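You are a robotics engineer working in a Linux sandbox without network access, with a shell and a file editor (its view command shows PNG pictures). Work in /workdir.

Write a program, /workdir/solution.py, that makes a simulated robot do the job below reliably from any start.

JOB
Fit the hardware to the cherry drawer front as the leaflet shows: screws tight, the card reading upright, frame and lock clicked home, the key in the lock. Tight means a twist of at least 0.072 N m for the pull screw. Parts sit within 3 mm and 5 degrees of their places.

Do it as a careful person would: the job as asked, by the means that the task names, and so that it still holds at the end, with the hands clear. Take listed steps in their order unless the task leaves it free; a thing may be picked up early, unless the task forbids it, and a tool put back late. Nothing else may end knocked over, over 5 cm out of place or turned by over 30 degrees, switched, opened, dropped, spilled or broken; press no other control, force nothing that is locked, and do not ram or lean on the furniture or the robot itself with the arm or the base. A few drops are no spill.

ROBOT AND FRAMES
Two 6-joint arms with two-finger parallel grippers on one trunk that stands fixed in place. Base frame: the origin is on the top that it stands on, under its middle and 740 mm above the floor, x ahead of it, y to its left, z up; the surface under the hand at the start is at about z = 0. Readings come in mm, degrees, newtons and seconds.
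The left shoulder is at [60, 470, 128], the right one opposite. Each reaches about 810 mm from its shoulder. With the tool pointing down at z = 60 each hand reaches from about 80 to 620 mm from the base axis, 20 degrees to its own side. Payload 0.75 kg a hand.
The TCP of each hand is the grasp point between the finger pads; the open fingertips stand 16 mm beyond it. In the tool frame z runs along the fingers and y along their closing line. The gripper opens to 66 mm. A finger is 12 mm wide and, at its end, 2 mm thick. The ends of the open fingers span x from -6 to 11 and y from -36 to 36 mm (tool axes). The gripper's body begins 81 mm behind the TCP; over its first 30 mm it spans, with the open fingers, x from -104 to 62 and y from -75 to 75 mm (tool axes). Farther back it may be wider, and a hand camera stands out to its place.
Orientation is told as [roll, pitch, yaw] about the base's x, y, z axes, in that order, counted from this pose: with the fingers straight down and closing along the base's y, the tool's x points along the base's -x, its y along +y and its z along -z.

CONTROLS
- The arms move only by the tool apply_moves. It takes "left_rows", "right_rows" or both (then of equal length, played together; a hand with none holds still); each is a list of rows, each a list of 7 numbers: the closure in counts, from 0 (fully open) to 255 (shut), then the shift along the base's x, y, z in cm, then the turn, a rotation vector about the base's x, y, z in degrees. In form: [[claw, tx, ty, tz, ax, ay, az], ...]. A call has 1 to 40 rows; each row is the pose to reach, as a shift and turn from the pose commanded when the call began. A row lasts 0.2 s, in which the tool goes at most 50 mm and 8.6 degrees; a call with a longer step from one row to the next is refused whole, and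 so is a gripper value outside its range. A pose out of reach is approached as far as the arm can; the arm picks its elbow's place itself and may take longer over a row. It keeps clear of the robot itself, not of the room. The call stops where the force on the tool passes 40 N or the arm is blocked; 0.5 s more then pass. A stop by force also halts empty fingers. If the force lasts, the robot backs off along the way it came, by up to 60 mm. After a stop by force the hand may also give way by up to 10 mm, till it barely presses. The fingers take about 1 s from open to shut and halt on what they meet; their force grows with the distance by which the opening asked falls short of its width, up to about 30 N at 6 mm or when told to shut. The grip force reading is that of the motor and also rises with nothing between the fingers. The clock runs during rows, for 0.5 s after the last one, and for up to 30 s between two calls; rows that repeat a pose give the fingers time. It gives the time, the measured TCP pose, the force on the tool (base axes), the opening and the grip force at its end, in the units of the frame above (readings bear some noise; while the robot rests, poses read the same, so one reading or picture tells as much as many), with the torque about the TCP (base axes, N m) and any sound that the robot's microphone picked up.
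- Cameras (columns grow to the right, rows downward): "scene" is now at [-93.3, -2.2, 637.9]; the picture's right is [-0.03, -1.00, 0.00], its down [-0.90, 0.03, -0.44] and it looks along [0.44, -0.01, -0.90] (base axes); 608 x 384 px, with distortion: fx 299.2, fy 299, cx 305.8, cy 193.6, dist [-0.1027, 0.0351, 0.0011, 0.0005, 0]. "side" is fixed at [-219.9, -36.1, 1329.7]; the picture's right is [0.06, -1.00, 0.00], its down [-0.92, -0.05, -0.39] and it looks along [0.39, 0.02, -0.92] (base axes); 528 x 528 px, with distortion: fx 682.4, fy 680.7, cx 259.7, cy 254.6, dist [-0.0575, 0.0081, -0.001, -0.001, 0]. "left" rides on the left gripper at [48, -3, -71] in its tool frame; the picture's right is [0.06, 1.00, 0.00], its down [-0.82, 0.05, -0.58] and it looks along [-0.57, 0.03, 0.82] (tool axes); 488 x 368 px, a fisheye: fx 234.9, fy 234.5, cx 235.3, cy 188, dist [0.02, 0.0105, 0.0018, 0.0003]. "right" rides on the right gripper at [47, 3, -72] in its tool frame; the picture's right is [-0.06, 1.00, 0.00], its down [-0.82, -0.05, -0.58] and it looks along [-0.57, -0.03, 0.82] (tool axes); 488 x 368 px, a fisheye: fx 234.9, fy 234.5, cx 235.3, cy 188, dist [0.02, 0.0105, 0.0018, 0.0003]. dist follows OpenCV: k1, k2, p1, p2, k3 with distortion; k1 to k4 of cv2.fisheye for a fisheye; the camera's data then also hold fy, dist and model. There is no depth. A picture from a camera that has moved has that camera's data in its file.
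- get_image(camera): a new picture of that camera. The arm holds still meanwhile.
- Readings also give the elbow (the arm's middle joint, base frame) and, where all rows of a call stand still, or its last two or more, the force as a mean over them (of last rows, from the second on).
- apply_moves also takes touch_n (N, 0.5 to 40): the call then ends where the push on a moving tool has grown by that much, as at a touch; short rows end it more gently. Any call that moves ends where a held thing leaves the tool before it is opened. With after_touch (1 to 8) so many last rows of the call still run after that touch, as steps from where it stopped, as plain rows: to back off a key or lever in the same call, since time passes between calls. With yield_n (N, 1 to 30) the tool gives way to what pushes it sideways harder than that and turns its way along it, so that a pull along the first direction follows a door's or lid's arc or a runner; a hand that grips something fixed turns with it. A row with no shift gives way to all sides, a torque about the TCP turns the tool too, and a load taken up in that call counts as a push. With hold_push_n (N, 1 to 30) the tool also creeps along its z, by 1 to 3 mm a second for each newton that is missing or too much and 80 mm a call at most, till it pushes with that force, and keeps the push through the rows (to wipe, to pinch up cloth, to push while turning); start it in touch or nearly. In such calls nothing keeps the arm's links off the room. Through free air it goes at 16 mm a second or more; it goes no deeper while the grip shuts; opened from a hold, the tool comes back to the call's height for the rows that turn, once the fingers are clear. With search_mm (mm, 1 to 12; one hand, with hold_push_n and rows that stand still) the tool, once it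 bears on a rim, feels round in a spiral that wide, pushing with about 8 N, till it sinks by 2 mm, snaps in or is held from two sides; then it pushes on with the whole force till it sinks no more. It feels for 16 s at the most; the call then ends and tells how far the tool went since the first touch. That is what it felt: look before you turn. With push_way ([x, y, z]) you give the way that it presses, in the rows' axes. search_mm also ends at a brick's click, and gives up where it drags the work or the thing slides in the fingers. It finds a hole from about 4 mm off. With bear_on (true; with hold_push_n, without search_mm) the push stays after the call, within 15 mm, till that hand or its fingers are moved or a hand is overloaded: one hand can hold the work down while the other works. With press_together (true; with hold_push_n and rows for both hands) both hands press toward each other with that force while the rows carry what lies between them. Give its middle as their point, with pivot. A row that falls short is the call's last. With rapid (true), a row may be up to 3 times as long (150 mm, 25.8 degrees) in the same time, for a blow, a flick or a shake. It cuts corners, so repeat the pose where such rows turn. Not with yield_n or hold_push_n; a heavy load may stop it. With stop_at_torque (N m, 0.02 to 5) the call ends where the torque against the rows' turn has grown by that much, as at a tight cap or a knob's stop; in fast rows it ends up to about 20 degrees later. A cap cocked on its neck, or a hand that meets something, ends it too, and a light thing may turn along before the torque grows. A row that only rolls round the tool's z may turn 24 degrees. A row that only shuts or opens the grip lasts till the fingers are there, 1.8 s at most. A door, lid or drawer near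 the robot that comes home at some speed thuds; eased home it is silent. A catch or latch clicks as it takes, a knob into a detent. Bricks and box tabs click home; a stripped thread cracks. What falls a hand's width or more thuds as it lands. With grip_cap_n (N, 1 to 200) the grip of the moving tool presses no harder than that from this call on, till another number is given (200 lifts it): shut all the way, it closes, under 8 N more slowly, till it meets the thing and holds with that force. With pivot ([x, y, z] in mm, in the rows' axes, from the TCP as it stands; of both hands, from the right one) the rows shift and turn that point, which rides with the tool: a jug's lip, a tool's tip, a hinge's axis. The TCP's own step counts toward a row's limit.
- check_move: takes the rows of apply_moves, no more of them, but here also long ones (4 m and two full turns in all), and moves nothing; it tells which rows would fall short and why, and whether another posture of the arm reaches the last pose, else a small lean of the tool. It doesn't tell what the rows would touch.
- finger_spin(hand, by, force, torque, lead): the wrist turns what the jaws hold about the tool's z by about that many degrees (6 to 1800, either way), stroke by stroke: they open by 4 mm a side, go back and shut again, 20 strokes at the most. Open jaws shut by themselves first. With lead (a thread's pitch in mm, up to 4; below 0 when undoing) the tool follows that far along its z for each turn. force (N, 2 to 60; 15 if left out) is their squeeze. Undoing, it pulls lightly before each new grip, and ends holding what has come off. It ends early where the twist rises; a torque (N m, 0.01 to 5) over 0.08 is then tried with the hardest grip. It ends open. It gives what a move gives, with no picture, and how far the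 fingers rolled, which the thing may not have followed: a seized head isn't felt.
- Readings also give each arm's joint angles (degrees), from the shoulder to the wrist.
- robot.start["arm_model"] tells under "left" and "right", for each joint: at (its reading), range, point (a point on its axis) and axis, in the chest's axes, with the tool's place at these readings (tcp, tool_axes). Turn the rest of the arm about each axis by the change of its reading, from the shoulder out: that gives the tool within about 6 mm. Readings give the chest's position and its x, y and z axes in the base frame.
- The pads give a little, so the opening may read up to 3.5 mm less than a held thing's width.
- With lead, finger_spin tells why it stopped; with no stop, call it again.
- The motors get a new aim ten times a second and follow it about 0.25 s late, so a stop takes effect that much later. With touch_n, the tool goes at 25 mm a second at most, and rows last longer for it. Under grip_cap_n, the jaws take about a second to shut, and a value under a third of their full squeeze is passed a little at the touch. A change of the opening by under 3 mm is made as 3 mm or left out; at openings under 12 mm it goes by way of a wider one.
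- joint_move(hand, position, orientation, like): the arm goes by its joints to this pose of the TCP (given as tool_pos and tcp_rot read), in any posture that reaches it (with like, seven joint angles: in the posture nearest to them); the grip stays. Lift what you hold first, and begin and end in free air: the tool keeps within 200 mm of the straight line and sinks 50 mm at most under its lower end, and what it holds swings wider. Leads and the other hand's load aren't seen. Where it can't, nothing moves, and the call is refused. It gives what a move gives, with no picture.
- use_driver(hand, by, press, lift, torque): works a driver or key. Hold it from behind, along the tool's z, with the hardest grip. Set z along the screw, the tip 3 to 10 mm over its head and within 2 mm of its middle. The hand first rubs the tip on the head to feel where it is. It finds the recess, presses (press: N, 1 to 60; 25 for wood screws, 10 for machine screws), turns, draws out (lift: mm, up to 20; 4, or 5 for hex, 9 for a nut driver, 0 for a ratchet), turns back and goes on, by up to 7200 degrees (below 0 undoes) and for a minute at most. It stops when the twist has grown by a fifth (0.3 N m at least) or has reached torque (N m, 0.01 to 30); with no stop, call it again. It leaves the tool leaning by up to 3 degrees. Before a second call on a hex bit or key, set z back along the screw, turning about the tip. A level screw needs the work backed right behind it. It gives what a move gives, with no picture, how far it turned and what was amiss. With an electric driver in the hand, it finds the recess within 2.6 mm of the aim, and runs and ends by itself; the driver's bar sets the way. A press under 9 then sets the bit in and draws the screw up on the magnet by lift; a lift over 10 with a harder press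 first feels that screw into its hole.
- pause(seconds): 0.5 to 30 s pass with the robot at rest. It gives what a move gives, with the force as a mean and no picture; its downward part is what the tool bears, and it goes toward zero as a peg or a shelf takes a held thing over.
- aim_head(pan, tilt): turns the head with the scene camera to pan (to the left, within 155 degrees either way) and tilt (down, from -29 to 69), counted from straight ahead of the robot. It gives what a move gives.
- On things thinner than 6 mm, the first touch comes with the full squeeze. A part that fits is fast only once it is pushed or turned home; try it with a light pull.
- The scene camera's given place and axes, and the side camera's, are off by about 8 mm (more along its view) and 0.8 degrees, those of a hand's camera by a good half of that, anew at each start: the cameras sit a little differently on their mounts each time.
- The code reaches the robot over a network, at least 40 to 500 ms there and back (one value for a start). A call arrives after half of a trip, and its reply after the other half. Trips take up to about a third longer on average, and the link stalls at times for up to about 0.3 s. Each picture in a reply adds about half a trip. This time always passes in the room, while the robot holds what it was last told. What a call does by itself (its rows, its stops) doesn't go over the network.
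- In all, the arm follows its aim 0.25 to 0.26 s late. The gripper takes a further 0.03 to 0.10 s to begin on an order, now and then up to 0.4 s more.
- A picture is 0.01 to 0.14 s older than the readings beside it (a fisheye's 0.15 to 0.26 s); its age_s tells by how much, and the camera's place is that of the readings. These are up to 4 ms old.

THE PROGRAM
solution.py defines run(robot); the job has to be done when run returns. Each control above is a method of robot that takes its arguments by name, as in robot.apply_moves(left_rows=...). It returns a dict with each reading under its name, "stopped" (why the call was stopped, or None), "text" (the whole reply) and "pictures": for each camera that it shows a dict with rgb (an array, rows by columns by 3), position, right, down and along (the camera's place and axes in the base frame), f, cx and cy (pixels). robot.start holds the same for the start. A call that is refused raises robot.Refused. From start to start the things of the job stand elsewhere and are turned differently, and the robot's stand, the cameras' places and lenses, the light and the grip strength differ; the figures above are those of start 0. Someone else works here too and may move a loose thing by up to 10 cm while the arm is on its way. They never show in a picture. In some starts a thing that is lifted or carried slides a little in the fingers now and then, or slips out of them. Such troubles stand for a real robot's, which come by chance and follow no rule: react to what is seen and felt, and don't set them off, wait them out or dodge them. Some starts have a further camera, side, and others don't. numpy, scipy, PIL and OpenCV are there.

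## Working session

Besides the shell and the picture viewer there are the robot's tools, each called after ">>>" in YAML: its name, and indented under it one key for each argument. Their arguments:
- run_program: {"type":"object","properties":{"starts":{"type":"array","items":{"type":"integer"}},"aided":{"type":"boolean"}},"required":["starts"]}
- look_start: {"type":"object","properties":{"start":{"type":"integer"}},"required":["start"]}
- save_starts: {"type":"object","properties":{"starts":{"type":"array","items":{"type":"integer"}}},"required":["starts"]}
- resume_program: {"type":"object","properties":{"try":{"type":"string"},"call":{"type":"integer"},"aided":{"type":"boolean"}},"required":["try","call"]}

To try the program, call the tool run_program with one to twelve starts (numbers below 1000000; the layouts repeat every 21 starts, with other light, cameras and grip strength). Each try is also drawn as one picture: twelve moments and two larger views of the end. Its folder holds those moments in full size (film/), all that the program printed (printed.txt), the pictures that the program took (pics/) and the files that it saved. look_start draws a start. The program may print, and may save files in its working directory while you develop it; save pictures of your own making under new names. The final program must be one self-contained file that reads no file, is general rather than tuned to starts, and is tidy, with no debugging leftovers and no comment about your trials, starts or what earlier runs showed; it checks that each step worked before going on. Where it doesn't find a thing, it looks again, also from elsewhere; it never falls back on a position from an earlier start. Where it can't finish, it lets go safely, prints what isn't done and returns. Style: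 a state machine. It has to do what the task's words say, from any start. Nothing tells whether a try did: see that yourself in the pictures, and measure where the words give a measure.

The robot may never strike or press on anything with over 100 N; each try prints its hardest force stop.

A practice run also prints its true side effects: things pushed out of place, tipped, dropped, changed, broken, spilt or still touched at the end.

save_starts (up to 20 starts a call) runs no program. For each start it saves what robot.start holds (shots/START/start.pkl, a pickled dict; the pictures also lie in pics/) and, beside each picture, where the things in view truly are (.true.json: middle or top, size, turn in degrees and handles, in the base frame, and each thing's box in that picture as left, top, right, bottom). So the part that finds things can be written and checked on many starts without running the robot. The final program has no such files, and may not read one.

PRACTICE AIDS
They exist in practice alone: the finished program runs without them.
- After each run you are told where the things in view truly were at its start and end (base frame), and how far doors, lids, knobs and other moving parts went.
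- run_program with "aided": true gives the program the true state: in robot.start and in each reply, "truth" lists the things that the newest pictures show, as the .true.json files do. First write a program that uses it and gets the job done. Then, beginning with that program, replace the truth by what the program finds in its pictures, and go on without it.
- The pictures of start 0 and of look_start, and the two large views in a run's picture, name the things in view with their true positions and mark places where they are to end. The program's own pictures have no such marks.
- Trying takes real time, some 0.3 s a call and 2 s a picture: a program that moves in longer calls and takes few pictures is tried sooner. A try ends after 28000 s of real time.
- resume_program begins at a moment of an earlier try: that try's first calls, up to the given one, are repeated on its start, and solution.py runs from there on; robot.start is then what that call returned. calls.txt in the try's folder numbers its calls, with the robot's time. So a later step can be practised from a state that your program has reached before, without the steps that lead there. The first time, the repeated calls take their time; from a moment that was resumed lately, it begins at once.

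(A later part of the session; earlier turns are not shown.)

```bash
cd /workdir && cat src/30_survey.py src/40_models.py src/60_turn.py; cat build.py dev/wrap.py /tmp/drop.py; ls src
```

```text
# ---------------------------------------------------------------- finding things by colour

# Colours as log(R/B), log(R/G) and log brightness, each less that of the mat.
COLOURS = {'mat': (0, 0, 0), 'cherry': (1.11, .61, .1), 'walnut': (.73, .36, -.23), 'white': (.5, .25, .8),
           'tan': (1.07, .44, .2), 'brass': (1.6, .45, .3), 'red': (1.65, 1.2, 0), 'black': (.47, .24, -1.1)}


def frame_of(colour, z, w, h, band, x=0):
    """Four patches that surround a w by h rectangle."""
    return [(colour, .25, z, x, s * (h + band) / 2, w, band) for s in (-1, 1)] + \
           [(colour, .25, z, x + s * (w + band) / 2, 0, band, h) for s in (-1, 1)]


# How each thing looks from above: patches of (colour, weight, height, x, y, width, depth).
LOOKS = {
    'front': [('cherry', 1, 19, 0, 0, 340, 144), ('cherry', -.08, 19, 115, 32, 18, 18)]
    + [(c, -w, *r) for c, w, *r in frame_of('cherry', 19, 340, 144, 12)],
    'board': [('walnut', 1, 16, 0, 0, 190, 240), ('white', .15, 27, 0, -26, 150, 28)]
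    + [(c, -w, *r) for c, w, *r in frame_of('walnut', 16, 190, 240, 12)],
    'screws': [('tan', 1, 30, 0, 0, 50, 80), ('white', -1, 30, 0, 0, 50, 80)]
    + [(c, -w, *r) for c, w, *r in frame_of('tan', 30, 62, 92, 12)],
    'card': [('white', .6, 32, 0, -5, 76, 28), ('red', .6, 32, 0, 14, 76, 10)]
    + [(c, -w, *r) for c, w, *r in frame_of('white', 32, 80, 42, 12)],
    'driver': [('red', .3, 220, 0, 0, 36, 36), ('red', .3, 110, 0, 0, 30, 30), ('brass', .2, 180, 84, 0, 20, 20),
               ('brass', .2, 120, 84, 0, 16, 16), ('tan', .5, 70, 42, 0, 190, 70)]
    + [(c, -w / 2, *r) for c, w, *r in frame_of('red', 226, 46, 46, 12) + frame_of('tan', 70, 190, 70, 12, 42)],
}


def tint(rgb):
    logs = np.log(np.maximum(rgb, 0) + 8)
    return np.stack([logs[..., 0] - logs[..., 2], logs[..., 0] - logs[..., 1], logs.mean(-1)], -1)


def mat_tint(view):
    """The colour of the mat in this picture: the bluest part of the working area."""
    rgb, seen = view.top_view(np.eye(4), np.arange(80, 480, 4.), np.arange(-560, 560, 4.), 0)
    tints = tint(rgb)[seen]
    return np.median(tints[tints[:, 0] < np.percentile(tints[:, 0], 35)], 0)


def colour_maps(view, mat):
    """For each known colour, how surely each pixel has it."""
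    metric = np.array([[1 / .2, -.5 / .05, 0], [0, 1 / .05, 0], [0, 0, 1 / .35]])
    tints = (tint(view.image) - mat) @ metric
    far = np.stack([((tints - np.array(c) @ metric) ** 2).sum(-1) for c in COLOURS.values()])
    near = np.exp(-.5 * (far - far.min(0))).astype(np.float32)
    return dict(zip(COLOURS, near / near.sum(0)))


def spot(view, maps, patches, area=(70, 580, -520, 520), cell=4., yaws=range(-180, 180, 5)):
    """The place and turn at which these patches best match the picture, and how well."""
    xs, ys = np.arange(area[0], area[1], cell), np.arange(area[2], area[3], cell)
    X, Y = np.meshgrid(xs, ys, indexing='ij')
    layers = {}
    for colour, _, z, *_ in patches:
        uv = view.pixels(np.eye(4), np.stack([X, Y, np.full(X.shape, float(z))], -1))
        layers[colour, z] = view.sample(uv, maps[colour], cv2.INTER_LINEAR) * view.sees(uv)
    half = int(max(math.hypot(abs(x) + w / 2, abs(y) + h / 2) for *_, x, y, w, h in patches) / cell) + 1
    grid = np.stack(np.meshgrid(*[np.arange(-half, half + 1) * cell] * 2, indexing='ij'), -1)
    best = (-np.inf, None)
    for yaw in yaws:
        local = grid @ rotation((0, 0, yaw))[:2, :2]
        kernels = dict.fromkeys(layers, 0)
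        for colour, weight, z, x, y, w, h in patches:
            inside = np.clip((np.array([w, h]) / 2 - abs(local - (x, y))) / cell + .5, 0, 1).prod(-1)
            kernels[colour, z] = kernels[colour, z] + weight * inside / inside.sum()
        score = sum(cv2.filter2D(layers[k], -1, kernels[k], borderType=cv2.BORDER_CONSTANT) for k in layers)
        i, j = np.unravel_index(score.argmax(), score.shape)
        if score[i, j] > best[0]:
            best = (float(score[i, j]), planar(xs[i], ys[j], yaw))
    return best


# ---------------------------------------------------------------- shapes (mm)

TIP = 16            # the fingertips stand this far beyond the TCP
TOP = 19            # face of the drawer front; its frame has x toward the lock and y toward its top edge
FOOT = TOP + 7      # top of the fitted pull's feet
PULL_ROW, CARD_ROW, LOCK_X, SCREW_X = -34, 32, 115, 60


def finger_edges(width):
    parts = []
    for s in (-1, 1):
        y = s * (width / 2 - .06)
        near, far, outer = np.array([4.83, y, TIP]), np.array([-4.83, y, TIP]), np.array([4.83, y + s * 1.92, TIP])
        for a, b, count in ((near, far, 8), (far, far + 40 * np.array([-.369, s * .103, -1]), 20),
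                            (outer + 25 * np.array([.199, s * .431, -1]), outer, 14)):
            parts.append(line(*(a, b)[::s], count, DARK))
    return np.vstack(parts)


def finger_bodies(width):
    """Corners of convex bodies that hold the fingers, in tool axes."""
    slices = ((TIP, -5, 5, 0, 2), (-14, -16, 11, 3, 15), (-45, -28, 20, 5, 38), (-75, -34, 26, 5, 55))
    rings = [[box((x0, x1), (s * (width / 2 + y0), s * (width / 2 + y1)), (z,)) for z, x0, x1, y0, y1 in slices]
             for s in (-1, 1)]
    return [np.vstack(r[i:i + 2]) for r in rings for i in range(3)]


def front_edges(fitted=()):
    """The drawer front's outline, those of its holes and recesses that are still open, and of what is fitted."""
    parts = [rectangle(0, 0, TOP, 340.3, 144.2, (56, 20), WARM)]
    if 'plate' not in fitted:
        parts += [rectangle(0, PULL_ROW, TOP, 151.9, 30.2, (16, 6), DARK, INSIDE)]
        parts += [circle(s * SCREW_X, PULL_ROW, TOP - 1.4, 5.2, 14, DARK) for s in (-1, 1)]
    if 'pull' in fitted:
        parts += [rectangle(0, PULL_ROW, TOP + 3, 149.5, 27.6, (30, 8), ANY, INSIDE)]
    if 'card' not in fitted:
        parts += [rectangle(0, CARD_ROW, TOP - .4, 78.1, 40, (12, 8), DARK, INSIDE)]
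    if 'frame' not in fitted:
        parts += [circle(s * 47, CARD_ROW, TOP, 2.5, 10, DARK) for s in (-1, 1)]
    if 'ring' not in fitted:
        parts += [circle(LOCK_X, CARD_ROW, TOP, 15.9, 20, DARK, INSIDE)]
        parts += [circle(LOCK_X, CARD_ROW, TOP - 1.4, 9.6, 7, DARK, BOTH, (a - 50, a + 50)) for a in (0, 180)]
        parts += [line((LOCK_X + s * 4, CARD_ROW + s * 8.1, TOP - 1.4), (LOCK_X - s * 4, CARD_ROW + s * 8.1, TOP - 1.4),
                       4, DARK) for s in (-1, 1)]
    else:
        parts += [circle(LOCK_X, CARD_ROW, TOP + 2.6, 15.05, 30, BRASS, INSIDE)]
    return np.vstack(parts)


# ---------------------------------------------------------------- planning the front's turn

# Footprints (x, y, width, depth) of what stands round the front.
FOOTPRINTS = {'board': (0, 0, 190, 240), 'screws': (0, 0, 50, 80), 'card': (0, 0, 80, 60), 'driver': (42, 0, 190, 70)}
TRUNK_RADIUS = 62
PUSH_POINTS = {'left': (-110, 78), 'right': (95, -78)}      # where the fingers push, in the front's frame


def on_front(states, point):
    """Where a point of the front lies for front states (..., [x, y, yaw])."""
    c, s = np.cos(np.radians(states[..., 2])), np.sin(np.radians(states[..., 2]))
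    return states[..., :2] + np.stack([c * point[0] - s * point[1], s * point[0] + c * point[1]], -1)


def overreach(states, left, right):
    """How far the worst of the front's working points lies beyond easy reach of the arm that serves it."""
    needs = ((left, (LOCK_X, CARD_ROW), 555), (left, (0, PULL_ROW), 550), (right, (0, CARD_ROW), 560),
             (right, (SCREW_X, PULL_ROW), 500), (right, (-SCREW_X, PULL_ROW), 500))
    return np.max([norm(on_front(states, p) - arm.shoulder, axis=-1) - limit for arm, p, limit in needs], 0)


def plan_turn(places, left, right):
    """The best way to swing the front's lock end forward between two fingers that push its long sides.
    While it turns they can also shift it sideways. Returns its states [x, y, yaw] along the way."""
    start = np.array([*places['front'][:2, 3], heading(places['front'])])
    rim = [apply(places[name], rectangle(x, y, 0, w, h, (w // 14, h // 14), ANY)[:, :3])
           for name, (x, y, w, h) in FOOTPRINTS.items() if name in places]
    rim = np.vstack(rim + [circle(0, 0, 0, TRUNK_RADIUS, 16, ANY)[:, :3]])[:, :2]
    drifts = np.repeat(box(*[spaced(100, 25)] * 3), 6, axis=1)
    best = (np.inf, None)
    for goal in np.arange(max(start[2] + 6, -24), max(start[2] + 7, 13), 6):
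        yaws = np.linspace(start[2], goal, 19)
        sideways = np.radians((yaws[1:] + yaws[:-1]) / 2)
        steps = drifts[..., None] * np.c_[-np.sin(sideways), np.cos(sideways)] * np.radians(yaws[1] - yaws[0])
        centres = start[:2] + np.cumsum(np.concatenate([0 * steps[:, :1], steps], 1), 1)
        states = np.concatenate([centres, np.broadcast_to(yaws[:, None], (len(centres), 19, 1))], -1)
        away = rim - centres[:, :, None]
        c, s = np.cos(np.radians(yaws))[:, None], np.sin(np.radians(yaws))[:, None]
        gap = np.maximum(abs(c * away[..., 0] + s * away[..., 1]) - 170, abs(c * away[..., 1] - s * away[..., 0]) - 72)
        hands = {arm: on_front(states, PUSH_POINTS[arm.side]) for arm in (left, right)}
        cost = (overreach(states[:, -1], left, right) + .5 * np.maximum(14 - gap.min(-1), 0).sum(-1)
                + .02 * abs(drifts).mean(-1)
                + sum(np.maximum(norm(p - arm.shoulder, axis=-1) - 570, 0).max(-1) for arm, p in hands.items())
                + np.maximum(115 - norm(hands[right] - places['driver'][:2, 3], axis=-1), 0).max(-1))
        if cost.min() < best[0]:
            best = (cost.min(), states[cost.argmin()])
    return best[1]
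"""build.py [final] | [stop=a,b] [resume=runs/x/state_NNNN.pkl] [first=state] [extra=file] [patch=code]"""
import sys,glob,re
a=dict((x.split('=',1)+[''])[:2] for x in sys.argv[1:])
s=''.join(open(f).read() for f in sorted(glob.glob('/workdir/src/*.py')))
if 'final' in a: s=re.sub(r'^ +note\(.*\n','',s,flags=re.M)
else:
    if 'extra' in a: s+='\n'+open(a['extra']).read()
    s+='\nSTOP=%r; FIRST=%r; PATCH=%r; RESUME=%r\n'%(a.get('stop','').split(','),a.get('first'),a.get('patch',''),open(a['resume'],'rb').read() if 'resume' in a else None)+open('/workdir/dev/wrap.py').read()
open('/workdir/solution.py','w').write(s); compile(s,'solution.py','exec')


# ================= dev wrapper (never in the final program)
import pickle,glob,os,traceback,time
np.set_printoptions(precision=2,suppress=True,linewidth=160)
class Spy:
    def __init__(s,r): s.r=r; s.start=r.start; s.Refused=r.Refused; s.n=0; s.t=r.start.get('time_s',0); s.truth={}; s.log=open('log.txt','w'); s.rep=open('replies.pkl','wb'); s.last=[]
    def __getattr__(s,k):
        f=getattr(s.r,k)
        def g(**kw):
            o=f(**kw); s.n+=1; s.t=o.get('time_s',s.t)
            s.last=o.get('truth') or []
            pickle.dump((s.n,k,kw,{a:b for a,b in o.items() if a not in('pictures','text')}),s.rep); s.rep.flush()
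            for t in o.get('truth') or []:
                if isinstance(t,dict): s.truth[t['name']]=t
            extra=[l for l in o.get('text','').split('\n') if not l.startswith(('time_s','left_','right_','chest','head pan','left joints','right joints','taken','truth'))]
            hs=[h for h in('left','right') if h+'_rows' in kw or kw.get('hand')==h]
            s.log.write(f"{s.n} {s.t} {k} {[(a,b) for a,b in kw.items() if 'rows' not in a]} "+' '.join(f"{h[0]} {o.get(h+'_tool_pos')} {o.get(h+'_tcp_rot')} F{o.get(h+'_contact_force')} w{o.get(h+'_grip_width')} g{o.get(h+'_grasp_force')}" for h in hs)+f" {o.get('stopped') or ''} {extra if extra else ''}\n"); s.log.flush()
            return o
        return g
SPY=None; NF=[0]
_print=print
def print(*a):
    t=' '.join(str(x) for x in a); SPY.log.write('> '+t+'\n'); SPY.log.flush()
    if t[:1].isupper(): _print(f'{SPY.n}',t[:100])
def note(*a): print(*a)
_fit=fit
def fit(pairs,T,spread,*a,**k):
    T2,m=_fit(pairs,T,spread,*a,**k); f=sys._getframe(1); who=(f.f_back if f.f_code.co_name=='<genexpr>' else f).f_code.co_name
    if who=='hunt' and hasattr(pairs[0][0],'_n'): return T2,m
    NF[0]+=1; v,M=pairs[-1]
    SPY.log.write(f"   fit{NF[0]} {who} match {m:.2f} d {(inv(T)@T2)[:3,3]} {rotvec((inv(T)@T2)[:3,:3])} at {T2[:3,3]} yaw {heading(T2):.2f} tilt {np.degrees(T2[:2,2])}\n")
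    for v,M in pairs:
        if not hasattr(v,'_n'): v._n=NF[0]*10+[id(p[0]) for p in pairs].index(id(v)); cv2.imwrite(f'view{v._n}.png',v.image[...,:3].astype(np.uint8))
    pickle.dump((who,[(dict(v.__dict__,image=v._n,hidden=cv2.imencode('.png',v.hidden)[1]),M.astype(np.float32)) for v,M in pairs],T,spread,T2,m),open(f'fit{NF[0]:03d}.pkl','wb'))
    return T2,m
import sys
def _state(j):
    return {k:({a:b for a,b in v.__dict__.items() if a!='robot'} if isinstance(v,Arm) else v) for k,v in j.__dict__.items() if k not in('robot','troubles')}
_step=Job.step
def _st(j,state):
    SPY.log.write(f'=== {state} {getattr(j,"name",None)} after call {SPY.n} t={SPY.t}\n'); pickle.dump((state,SPY.t,SPY.n,_state(j)),open(f'state_{SPY.n:04d}.pkl','wb'))
    if state in STOP or f'{state}:{getattr(j,"name",0)}' in STOP: return 'end'
    try: return _step(j,state)
    except Trouble as e:
        nm=(j.name or 'front').split()[-1].replace('tightening','screwdriver')
        note('truth',j.arm.T[:3,3].round(),[(t['name'],t['centre'],t.get('yaw'),t.get('tilt')) for t in SPY.truth.values() if 'yaw' in t and t['name'].endswith(nm)])
        raise
Job.step=_st
def run(robot):
    try: _run(robot)
    except Exception as e: SPY.log.write('EXC '+traceback.format_exc()); _print('EXC',repr(e)[:200]); SPY.log.close()
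def _run(robot):
    global SPY
    SPY=Spy(robot); t=robot.start.get('time_s',0); t0=time.time()
    if RESUME and t>0:
        state,_,n,d=pickle.loads(RESUME); SPY.n=n
        j=Job.__new__(Job); j.robot=SPY
        for k,v in d.items():
            if k in('left','right'):
                a=Arm.__new__(Arm); a.point=np.zeros(3); a.load=0.; a.__dict__.update(v); a.robot=SPY; v=a
            setattr(j,k,v)
        j.__dict__.setdefault('loose',None); j.__dict__.setdefault('touches',0); j.__dict__.setdefault('troubles',[])
        if (FIRST or state) in('take','choose','fetch_driver','check','press','tuck','seek'): j.held=None
        for a in(j.left,j.right): a.read(SPY.pause(seconds=.5))
        if j.loose is None and (FIRST or state) in('check','press','tuck'): j.loose=j.target()
        exec(PATCH)
        j.run(FIRST or state)
    else:
        j=Job(SPY); exec(PATCH); j.run()
    SPY.log.write('real %.0f s\n'%(time.time()-t0)); SPY.log.close()
_carry=Job.carry; DROP=['plate','card','frame','ring']; RNG=[None]
def carry(j):
    if RNG[0] is None: RNG[0]=np.random.default_rng(int(abs(j.robot.start['left_tool_pos'][0])*10))
    if j.name in DROP:
        DROP.remove(j.name); f=RNG[0].uniform(.15,1); arm=j.arm; goal=j.over_home(CARRY-TOP+j.part.entry)
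        S=arm.stretch(arm.T,goal,5); arm.go(S[int(f*(len(S)-1))]); arm.grip(j.part.width+6); arm.grip(0)
        raise Trouble('sim drop %.2f'%f)
    return _carry(j)
Job.carry=carry
10_geom.py
20_camera.py
25_edges.py
30_survey.py
40_models.py
45_parts.py
50_arm.py
60_turn.py
70_job.py
```

```bash
cd /workdir && sed -n 288,301p src/70_job.py; cat dev/ed.py; cat dev/show.py | head -50; ls runs | tail -8
```

```text
        self.park(self.right)
        return 'choose'

    def choose(self):
        """Go on with the leaflet's next step."""
        self.loose, self.troubles = None, []
        for self.name in STEPS:
            if self.name not in self.done:
                other = self.right if self.arm is self.left else self.left
                if abs(other.T[1, 3]) < 300:
                    self.park(other)
                return 'take' if self.name in PARTS else 'fetch_driver'
        return 'finish'

def edit(p,*pairs):
    p='/workdir/'+p; s=open(p).read()
    for a,b in pairs:
        assert s.count(a)==1,(s.count(a),a)
        s=s.replace(a,b)
    open(p,'w').write(s)
"""show.py run n n n ... [sc=1] [cols=3] [crop=x,y,w,h] [raw=1] [g=gamma]"""
from lib import *
a=dict(x.split('=') for x in sys.argv[1:] if '=' in x); ns=[x for x in sys.argv[1:] if '=' not in x]; sc=float(a.get('sc',1)); ims=[]; lab=[]
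for n in ns[1:]:
    r,n=n.split(':') if ':' in n else (ns[0],n)
    pairs,T,sp,T2,m=loadfit(r,int(n)); v,M=pairs[-1]; im=draw(v,T2,None if 'raw' in a else M,sc,float(a.get('g',1)),'raw' not in a)
    if 'crop' in a: x,y,w,h=map(float,a['crop'].split(',')); im=crop(im,(x,y),w,h,sc)
    ims.append(im); lab.append('%s:%s %.2f'%(r,n,m))
mont(ims,int(a.get('cols',3)),labels=lab)
058_start17
059_start17
060_start21
060_start22
060_start23
060_start24
060_start25
060_start26
```

```bash
cd /workdir && grep -n "=== take\|find_part" runs/060_start24/log.txt | head -60 | cut -c1-110
```

```text
36:=== take plate after call 26 t=65.9
66:   fit30 find_part match 0.99 d [-0.03 -0.02  0.11] [ 0.   -0.02  0.04] at [194.49 241.06  23.88] yaw -87.1
72:   fit32 find_part match 0.98 d [-0.03 -0.01  0.05] [ 0.   -0.02  0.02] at [195.58 241.38  23.93] yaw -86.9
77:   fit34 find_part match 0.99 d [-0.07 -0.01  0.01] [-0.   -0.06  0.  ] at [195.75 241.28  23.75] yaw -86.7
85:   fit36 find_part match 1.00 d [-0.08 -0.01 -0.08] [-0.   -0.05 -0.02] at [196.07 241.68  23.83] yaw -86.7
116:=== take plate after call 50 t=109.4
120:   fit44 find_part match 0.98 d [-0.47 -1.3  -0.21] [ 0.98  0.9  -0.11] at [224.01 121.48  10.43] yaw -48.
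121:   fit45 find_part match 0.98 d [ 1.53  0.7  -0.21] [ 0.94  0.9  -0.11] at [224.01 121.48  10.43] yaw -48.
125:   fit46 find_part match 0.97 d [ 1.11  1.89 -0.14] [ 0.67 -0.19  0.24] at [226.15 121.95  10.27] yaw -48.
126:   fit47 find_part match 0.97 d [ 0.11 -0.11 -0.14] [ 0.69 -0.18  0.24] at [226.15 121.95  10.27] yaw -48.
129:   fit48 find_part match 0.97 d [0.05 0.3  0.02] [0.16 0.03 0.01] at [226.41 122.11  10.31] yaw -48.08 til
130:   fit49 find_part match 0.97 d [-0.95  0.3   0.02] [0.16 0.03 0.01] at [226.41 122.11  10.31] yaw -48.08 
135:   fit50 find_part match 0.97 d [-0.1   0.32  0.17] [-0.98 -0.01  0.07] at [226.59 122.37  10.52] yaw -47.
136:   fit51 find_part match 0.97 d [-0.1   0.32  0.17] [-0.98 -0.01  0.07] at [226.59 122.37  10.52] yaw -47.
226:=== take pull after call 87 t=157.3
256:   fit110 find_part match 0.55 d [-0.56 -0.13 -0.04] [-0.01  0.    0.15] at [311.27 257.86  15.92] yaw -87
262:   fit112 find_part match 0.59 d [-0.2  -0.12  0.02] [-0.01  0.01 -0.25] at [311.59 257.59  15.89] yaw -87
267:   fit114 find_part match 0.62 d [-0.05 -0.07 -0.12] [-0.02  0.01 -0.16] at [311.86 257.85  15.59] yaw -87
278:   fit117 find_part match 0.62 d [-0.2  -0.07 -0.11] [-0.01  0.03 -0.23] at [311.77 257.89  16.03] yaw -87
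378:=== take near screw after call 130 t=228.0
384:   fit156 find_part match 0.55 d [ 0.29 -0.47  0.  ] [ 0.  0. -0.] at [ 345.73 -303.24   19.09] yaw -76.89
390:   fit158 find_part match 0.76 d [-0.31  0.38 -0.  ] [ 0. -0. -0.] at [ 343.24 -300.9    19.35] yaw -76.61
395:   fit160 find_part match 0.66 d [-1.02  0.16  0.01] [ 0.  0. -0.] at [ 342.89 -299.97   19.07] yaw -76.67
404:   fit162 find_part match 0.45 d [-0.44 -0.73 -0.  ] [ 0. -0. -0.] at [ 342.19 -301.29   19.1 ] yaw -76.45
590:=== take far screw after call 195 t=312.0
596:   fit243 find_part match 0.76 d [-0.02  0.08 -0.01] [ 0. -0. -0.] at [ 393.81 -298.32   22.04] yaw -78.58
602:   fit245 find_part match 0.76 d [ 0.02 -0.09 -0.02] [-0. -0. -0.] at [ 392.22 -299.17   22.37] yaw -78.06
607:   fit247 find_part match 0.74 d [ 0.01 -0.02 -0.01] [ 0. -0.  0.] at [ 392.6  -298.98   23.  ] yaw -77.94
617:   fit250 find_part match 0.68 d [-0.08  0.37 -0.  ] [-0. -0.  0.] at [ 392.99 -298.1    23.89] yaw -77.99
1002:=== take card after call 359 t=604.1
1008:   fit380 find_part match 1.00 d [-0.16 -0.01  0.02] [-0.    0.    0.04] at [ 312.6  -423.39   30.01] yaw
1014:   fit382 find_part match 1.00 d [ 0.06 -0.01  0.02] [-0.   -0.   -0.06] at [ 310.42 -432.97   30.3 ] yaw
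1019:   fit384 find_part match 1.00 d [0.09 0.   0.05] [-0.01  0.    0.02] at [ 310.01 -432.93   30.19] yaw -9
1024:   fit386 find_part match 1.00 d [0.25 0.01 0.03] [-0.   -0.    0.03] at [ 310.34 -432.55   29.97] yaw -9
1031:   fit388 find_part match 1.00 d [0.55 0.01 0.05] [-0.01  0.    0.03] at [ 310.64 -432.6    30.01] yaw -9
1062:=== take card after call 384 t=648.9
1066:   fit396 find_part match 0.74 d [ 4.81 -0.65 -0.33] [-0.87 -1.27  0.04] at [ 297.04 -265.99   -0.49] yaw
1067:   fit397 find_part match 1.00 d [-0.51 -0.63 -0.28] [ 0.51 -0.86  0.01] at [ 289.79 -254.82   -0.55] yaw
1071:   fit398 find_part match 1.00 d [-0.2   0.13 -0.23] [-1.03  0.81  0.56] at [ 289.8  -254.58   -0.78] yaw
1072:   fit399 find_part match 1.00 d [-0.2   0.13 -0.23] [-1.03  0.81  0.56] at [ 289.8  -254.58   -0.78] yaw
1075:   fit400 find_part match 1.00 d [-2.21 -0.58 -0.44] [ 0.89 -0.73  0.04] at [ 288.09 -253.06   -1.24] yaw
1076:   fit401 find_part match 1.00 d [-1.24  0.42 -0.45] [ 0.86 -0.78  0.04] at [ 288.08 -253.04   -1.25] yaw
1083:   fit402 find_part match 1.00 d [ 0.19 -0.1  -0.05] [0.46 0.08 0.05] at [ 288.12 -253.27   -1.29] yaw -5
1084:   fit403 find_part match 1.00 d [ 0.19 -0.1  -0.05] [0.46 0.08 0.05] at [ 288.12 -253.27   -1.29] yaw -5
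1101:=== take card after call 404 t=688.5
1105:   fit405 find_part match 1.00 d [-1.23  0.02 -2.39] [0.18 0.55 0.31] at [ 289.94 -255.86   -1.01] yaw -5
1106:   fit406 find_part match 1.00 d [-1.23  0.02 -2.39] [0.18 0.55 0.31] at [ 289.94 -255.86   -1.01] yaw -5
1110:   fit407 find_part match 1.00 d [-1.56 -0.5   0.08] [-0.22  0.22  0.25] at [ 288.67 -254.83   -0.96] yaw
1111:   fit408 find_part match 1.00 d [ 0.36 -0.5   0.04] [-0.23  0.1   0.26] at [ 288.62 -254.77   -1.  ] yaw
1114:   fit409 find_part match 1.00 d [-1.31 -0.57 -0.31] [ 0.09 -0.55  0.08] at [ 287.46 -254.05   -1.28] yaw
1115:   fit410 find_part match 1.00 d [-0.34  0.43 -0.32] [ 0.03 -0.58  0.08] at [ 287.45 -254.03   -1.3 ] yaw
1126:   fit411 find_part match 1.00 d [-0.41  0.03  0.33] [ 0.28 -0.13  0.12] at [ 287.26 -253.7    -0.96] yaw
1127:   fit412 find_part match 1.00 d [0.57 0.03 0.32] [ 0.26 -0.15  0.12] at [ 287.24 -253.68   -0.97] yaw -5
1318:=== take frame after call 486 t=810.4
1324:   fit480 find_part match 1.00 d [0.1  0.03 0.26] [ 0.   -0.03  0.02] at [256.87 249.32  15.46] yaw -86.9
1330:   fit482 find_part match 1.00 d [0.05 0.02 0.37] [ 0.   -0.04 -0.04] at [258.32 249.74  16.1 ] yaw -86.7
1335:   fit484 find_part match 1.00 d [0.04 0.03 0.27] [ 0.   -0.1   0.04] at [258.14 250.02  16.52] yaw -86.6
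1344:   fit486 find_part match 1.00 d [ 0.02 -0.    0.12] [ 0.01 -0.1  -0.01] at [258.63 250.42  16.7 ] yaw -8
1375:=== take frame after call 511 t=846.7
1379:   fit494 find_part match 1.00 d [-5.08  1.43 -0.9 ] [ 0.34  2.22 -0.23] at [251.79 230.44  22.66] yaw -7
```

```bash
cd /workdir/dev && python3 show.py 060.24 30 32 36 380 382 386 raw=1 sc=1.3 cols=3 g=.7
```

```text
(no output)
```

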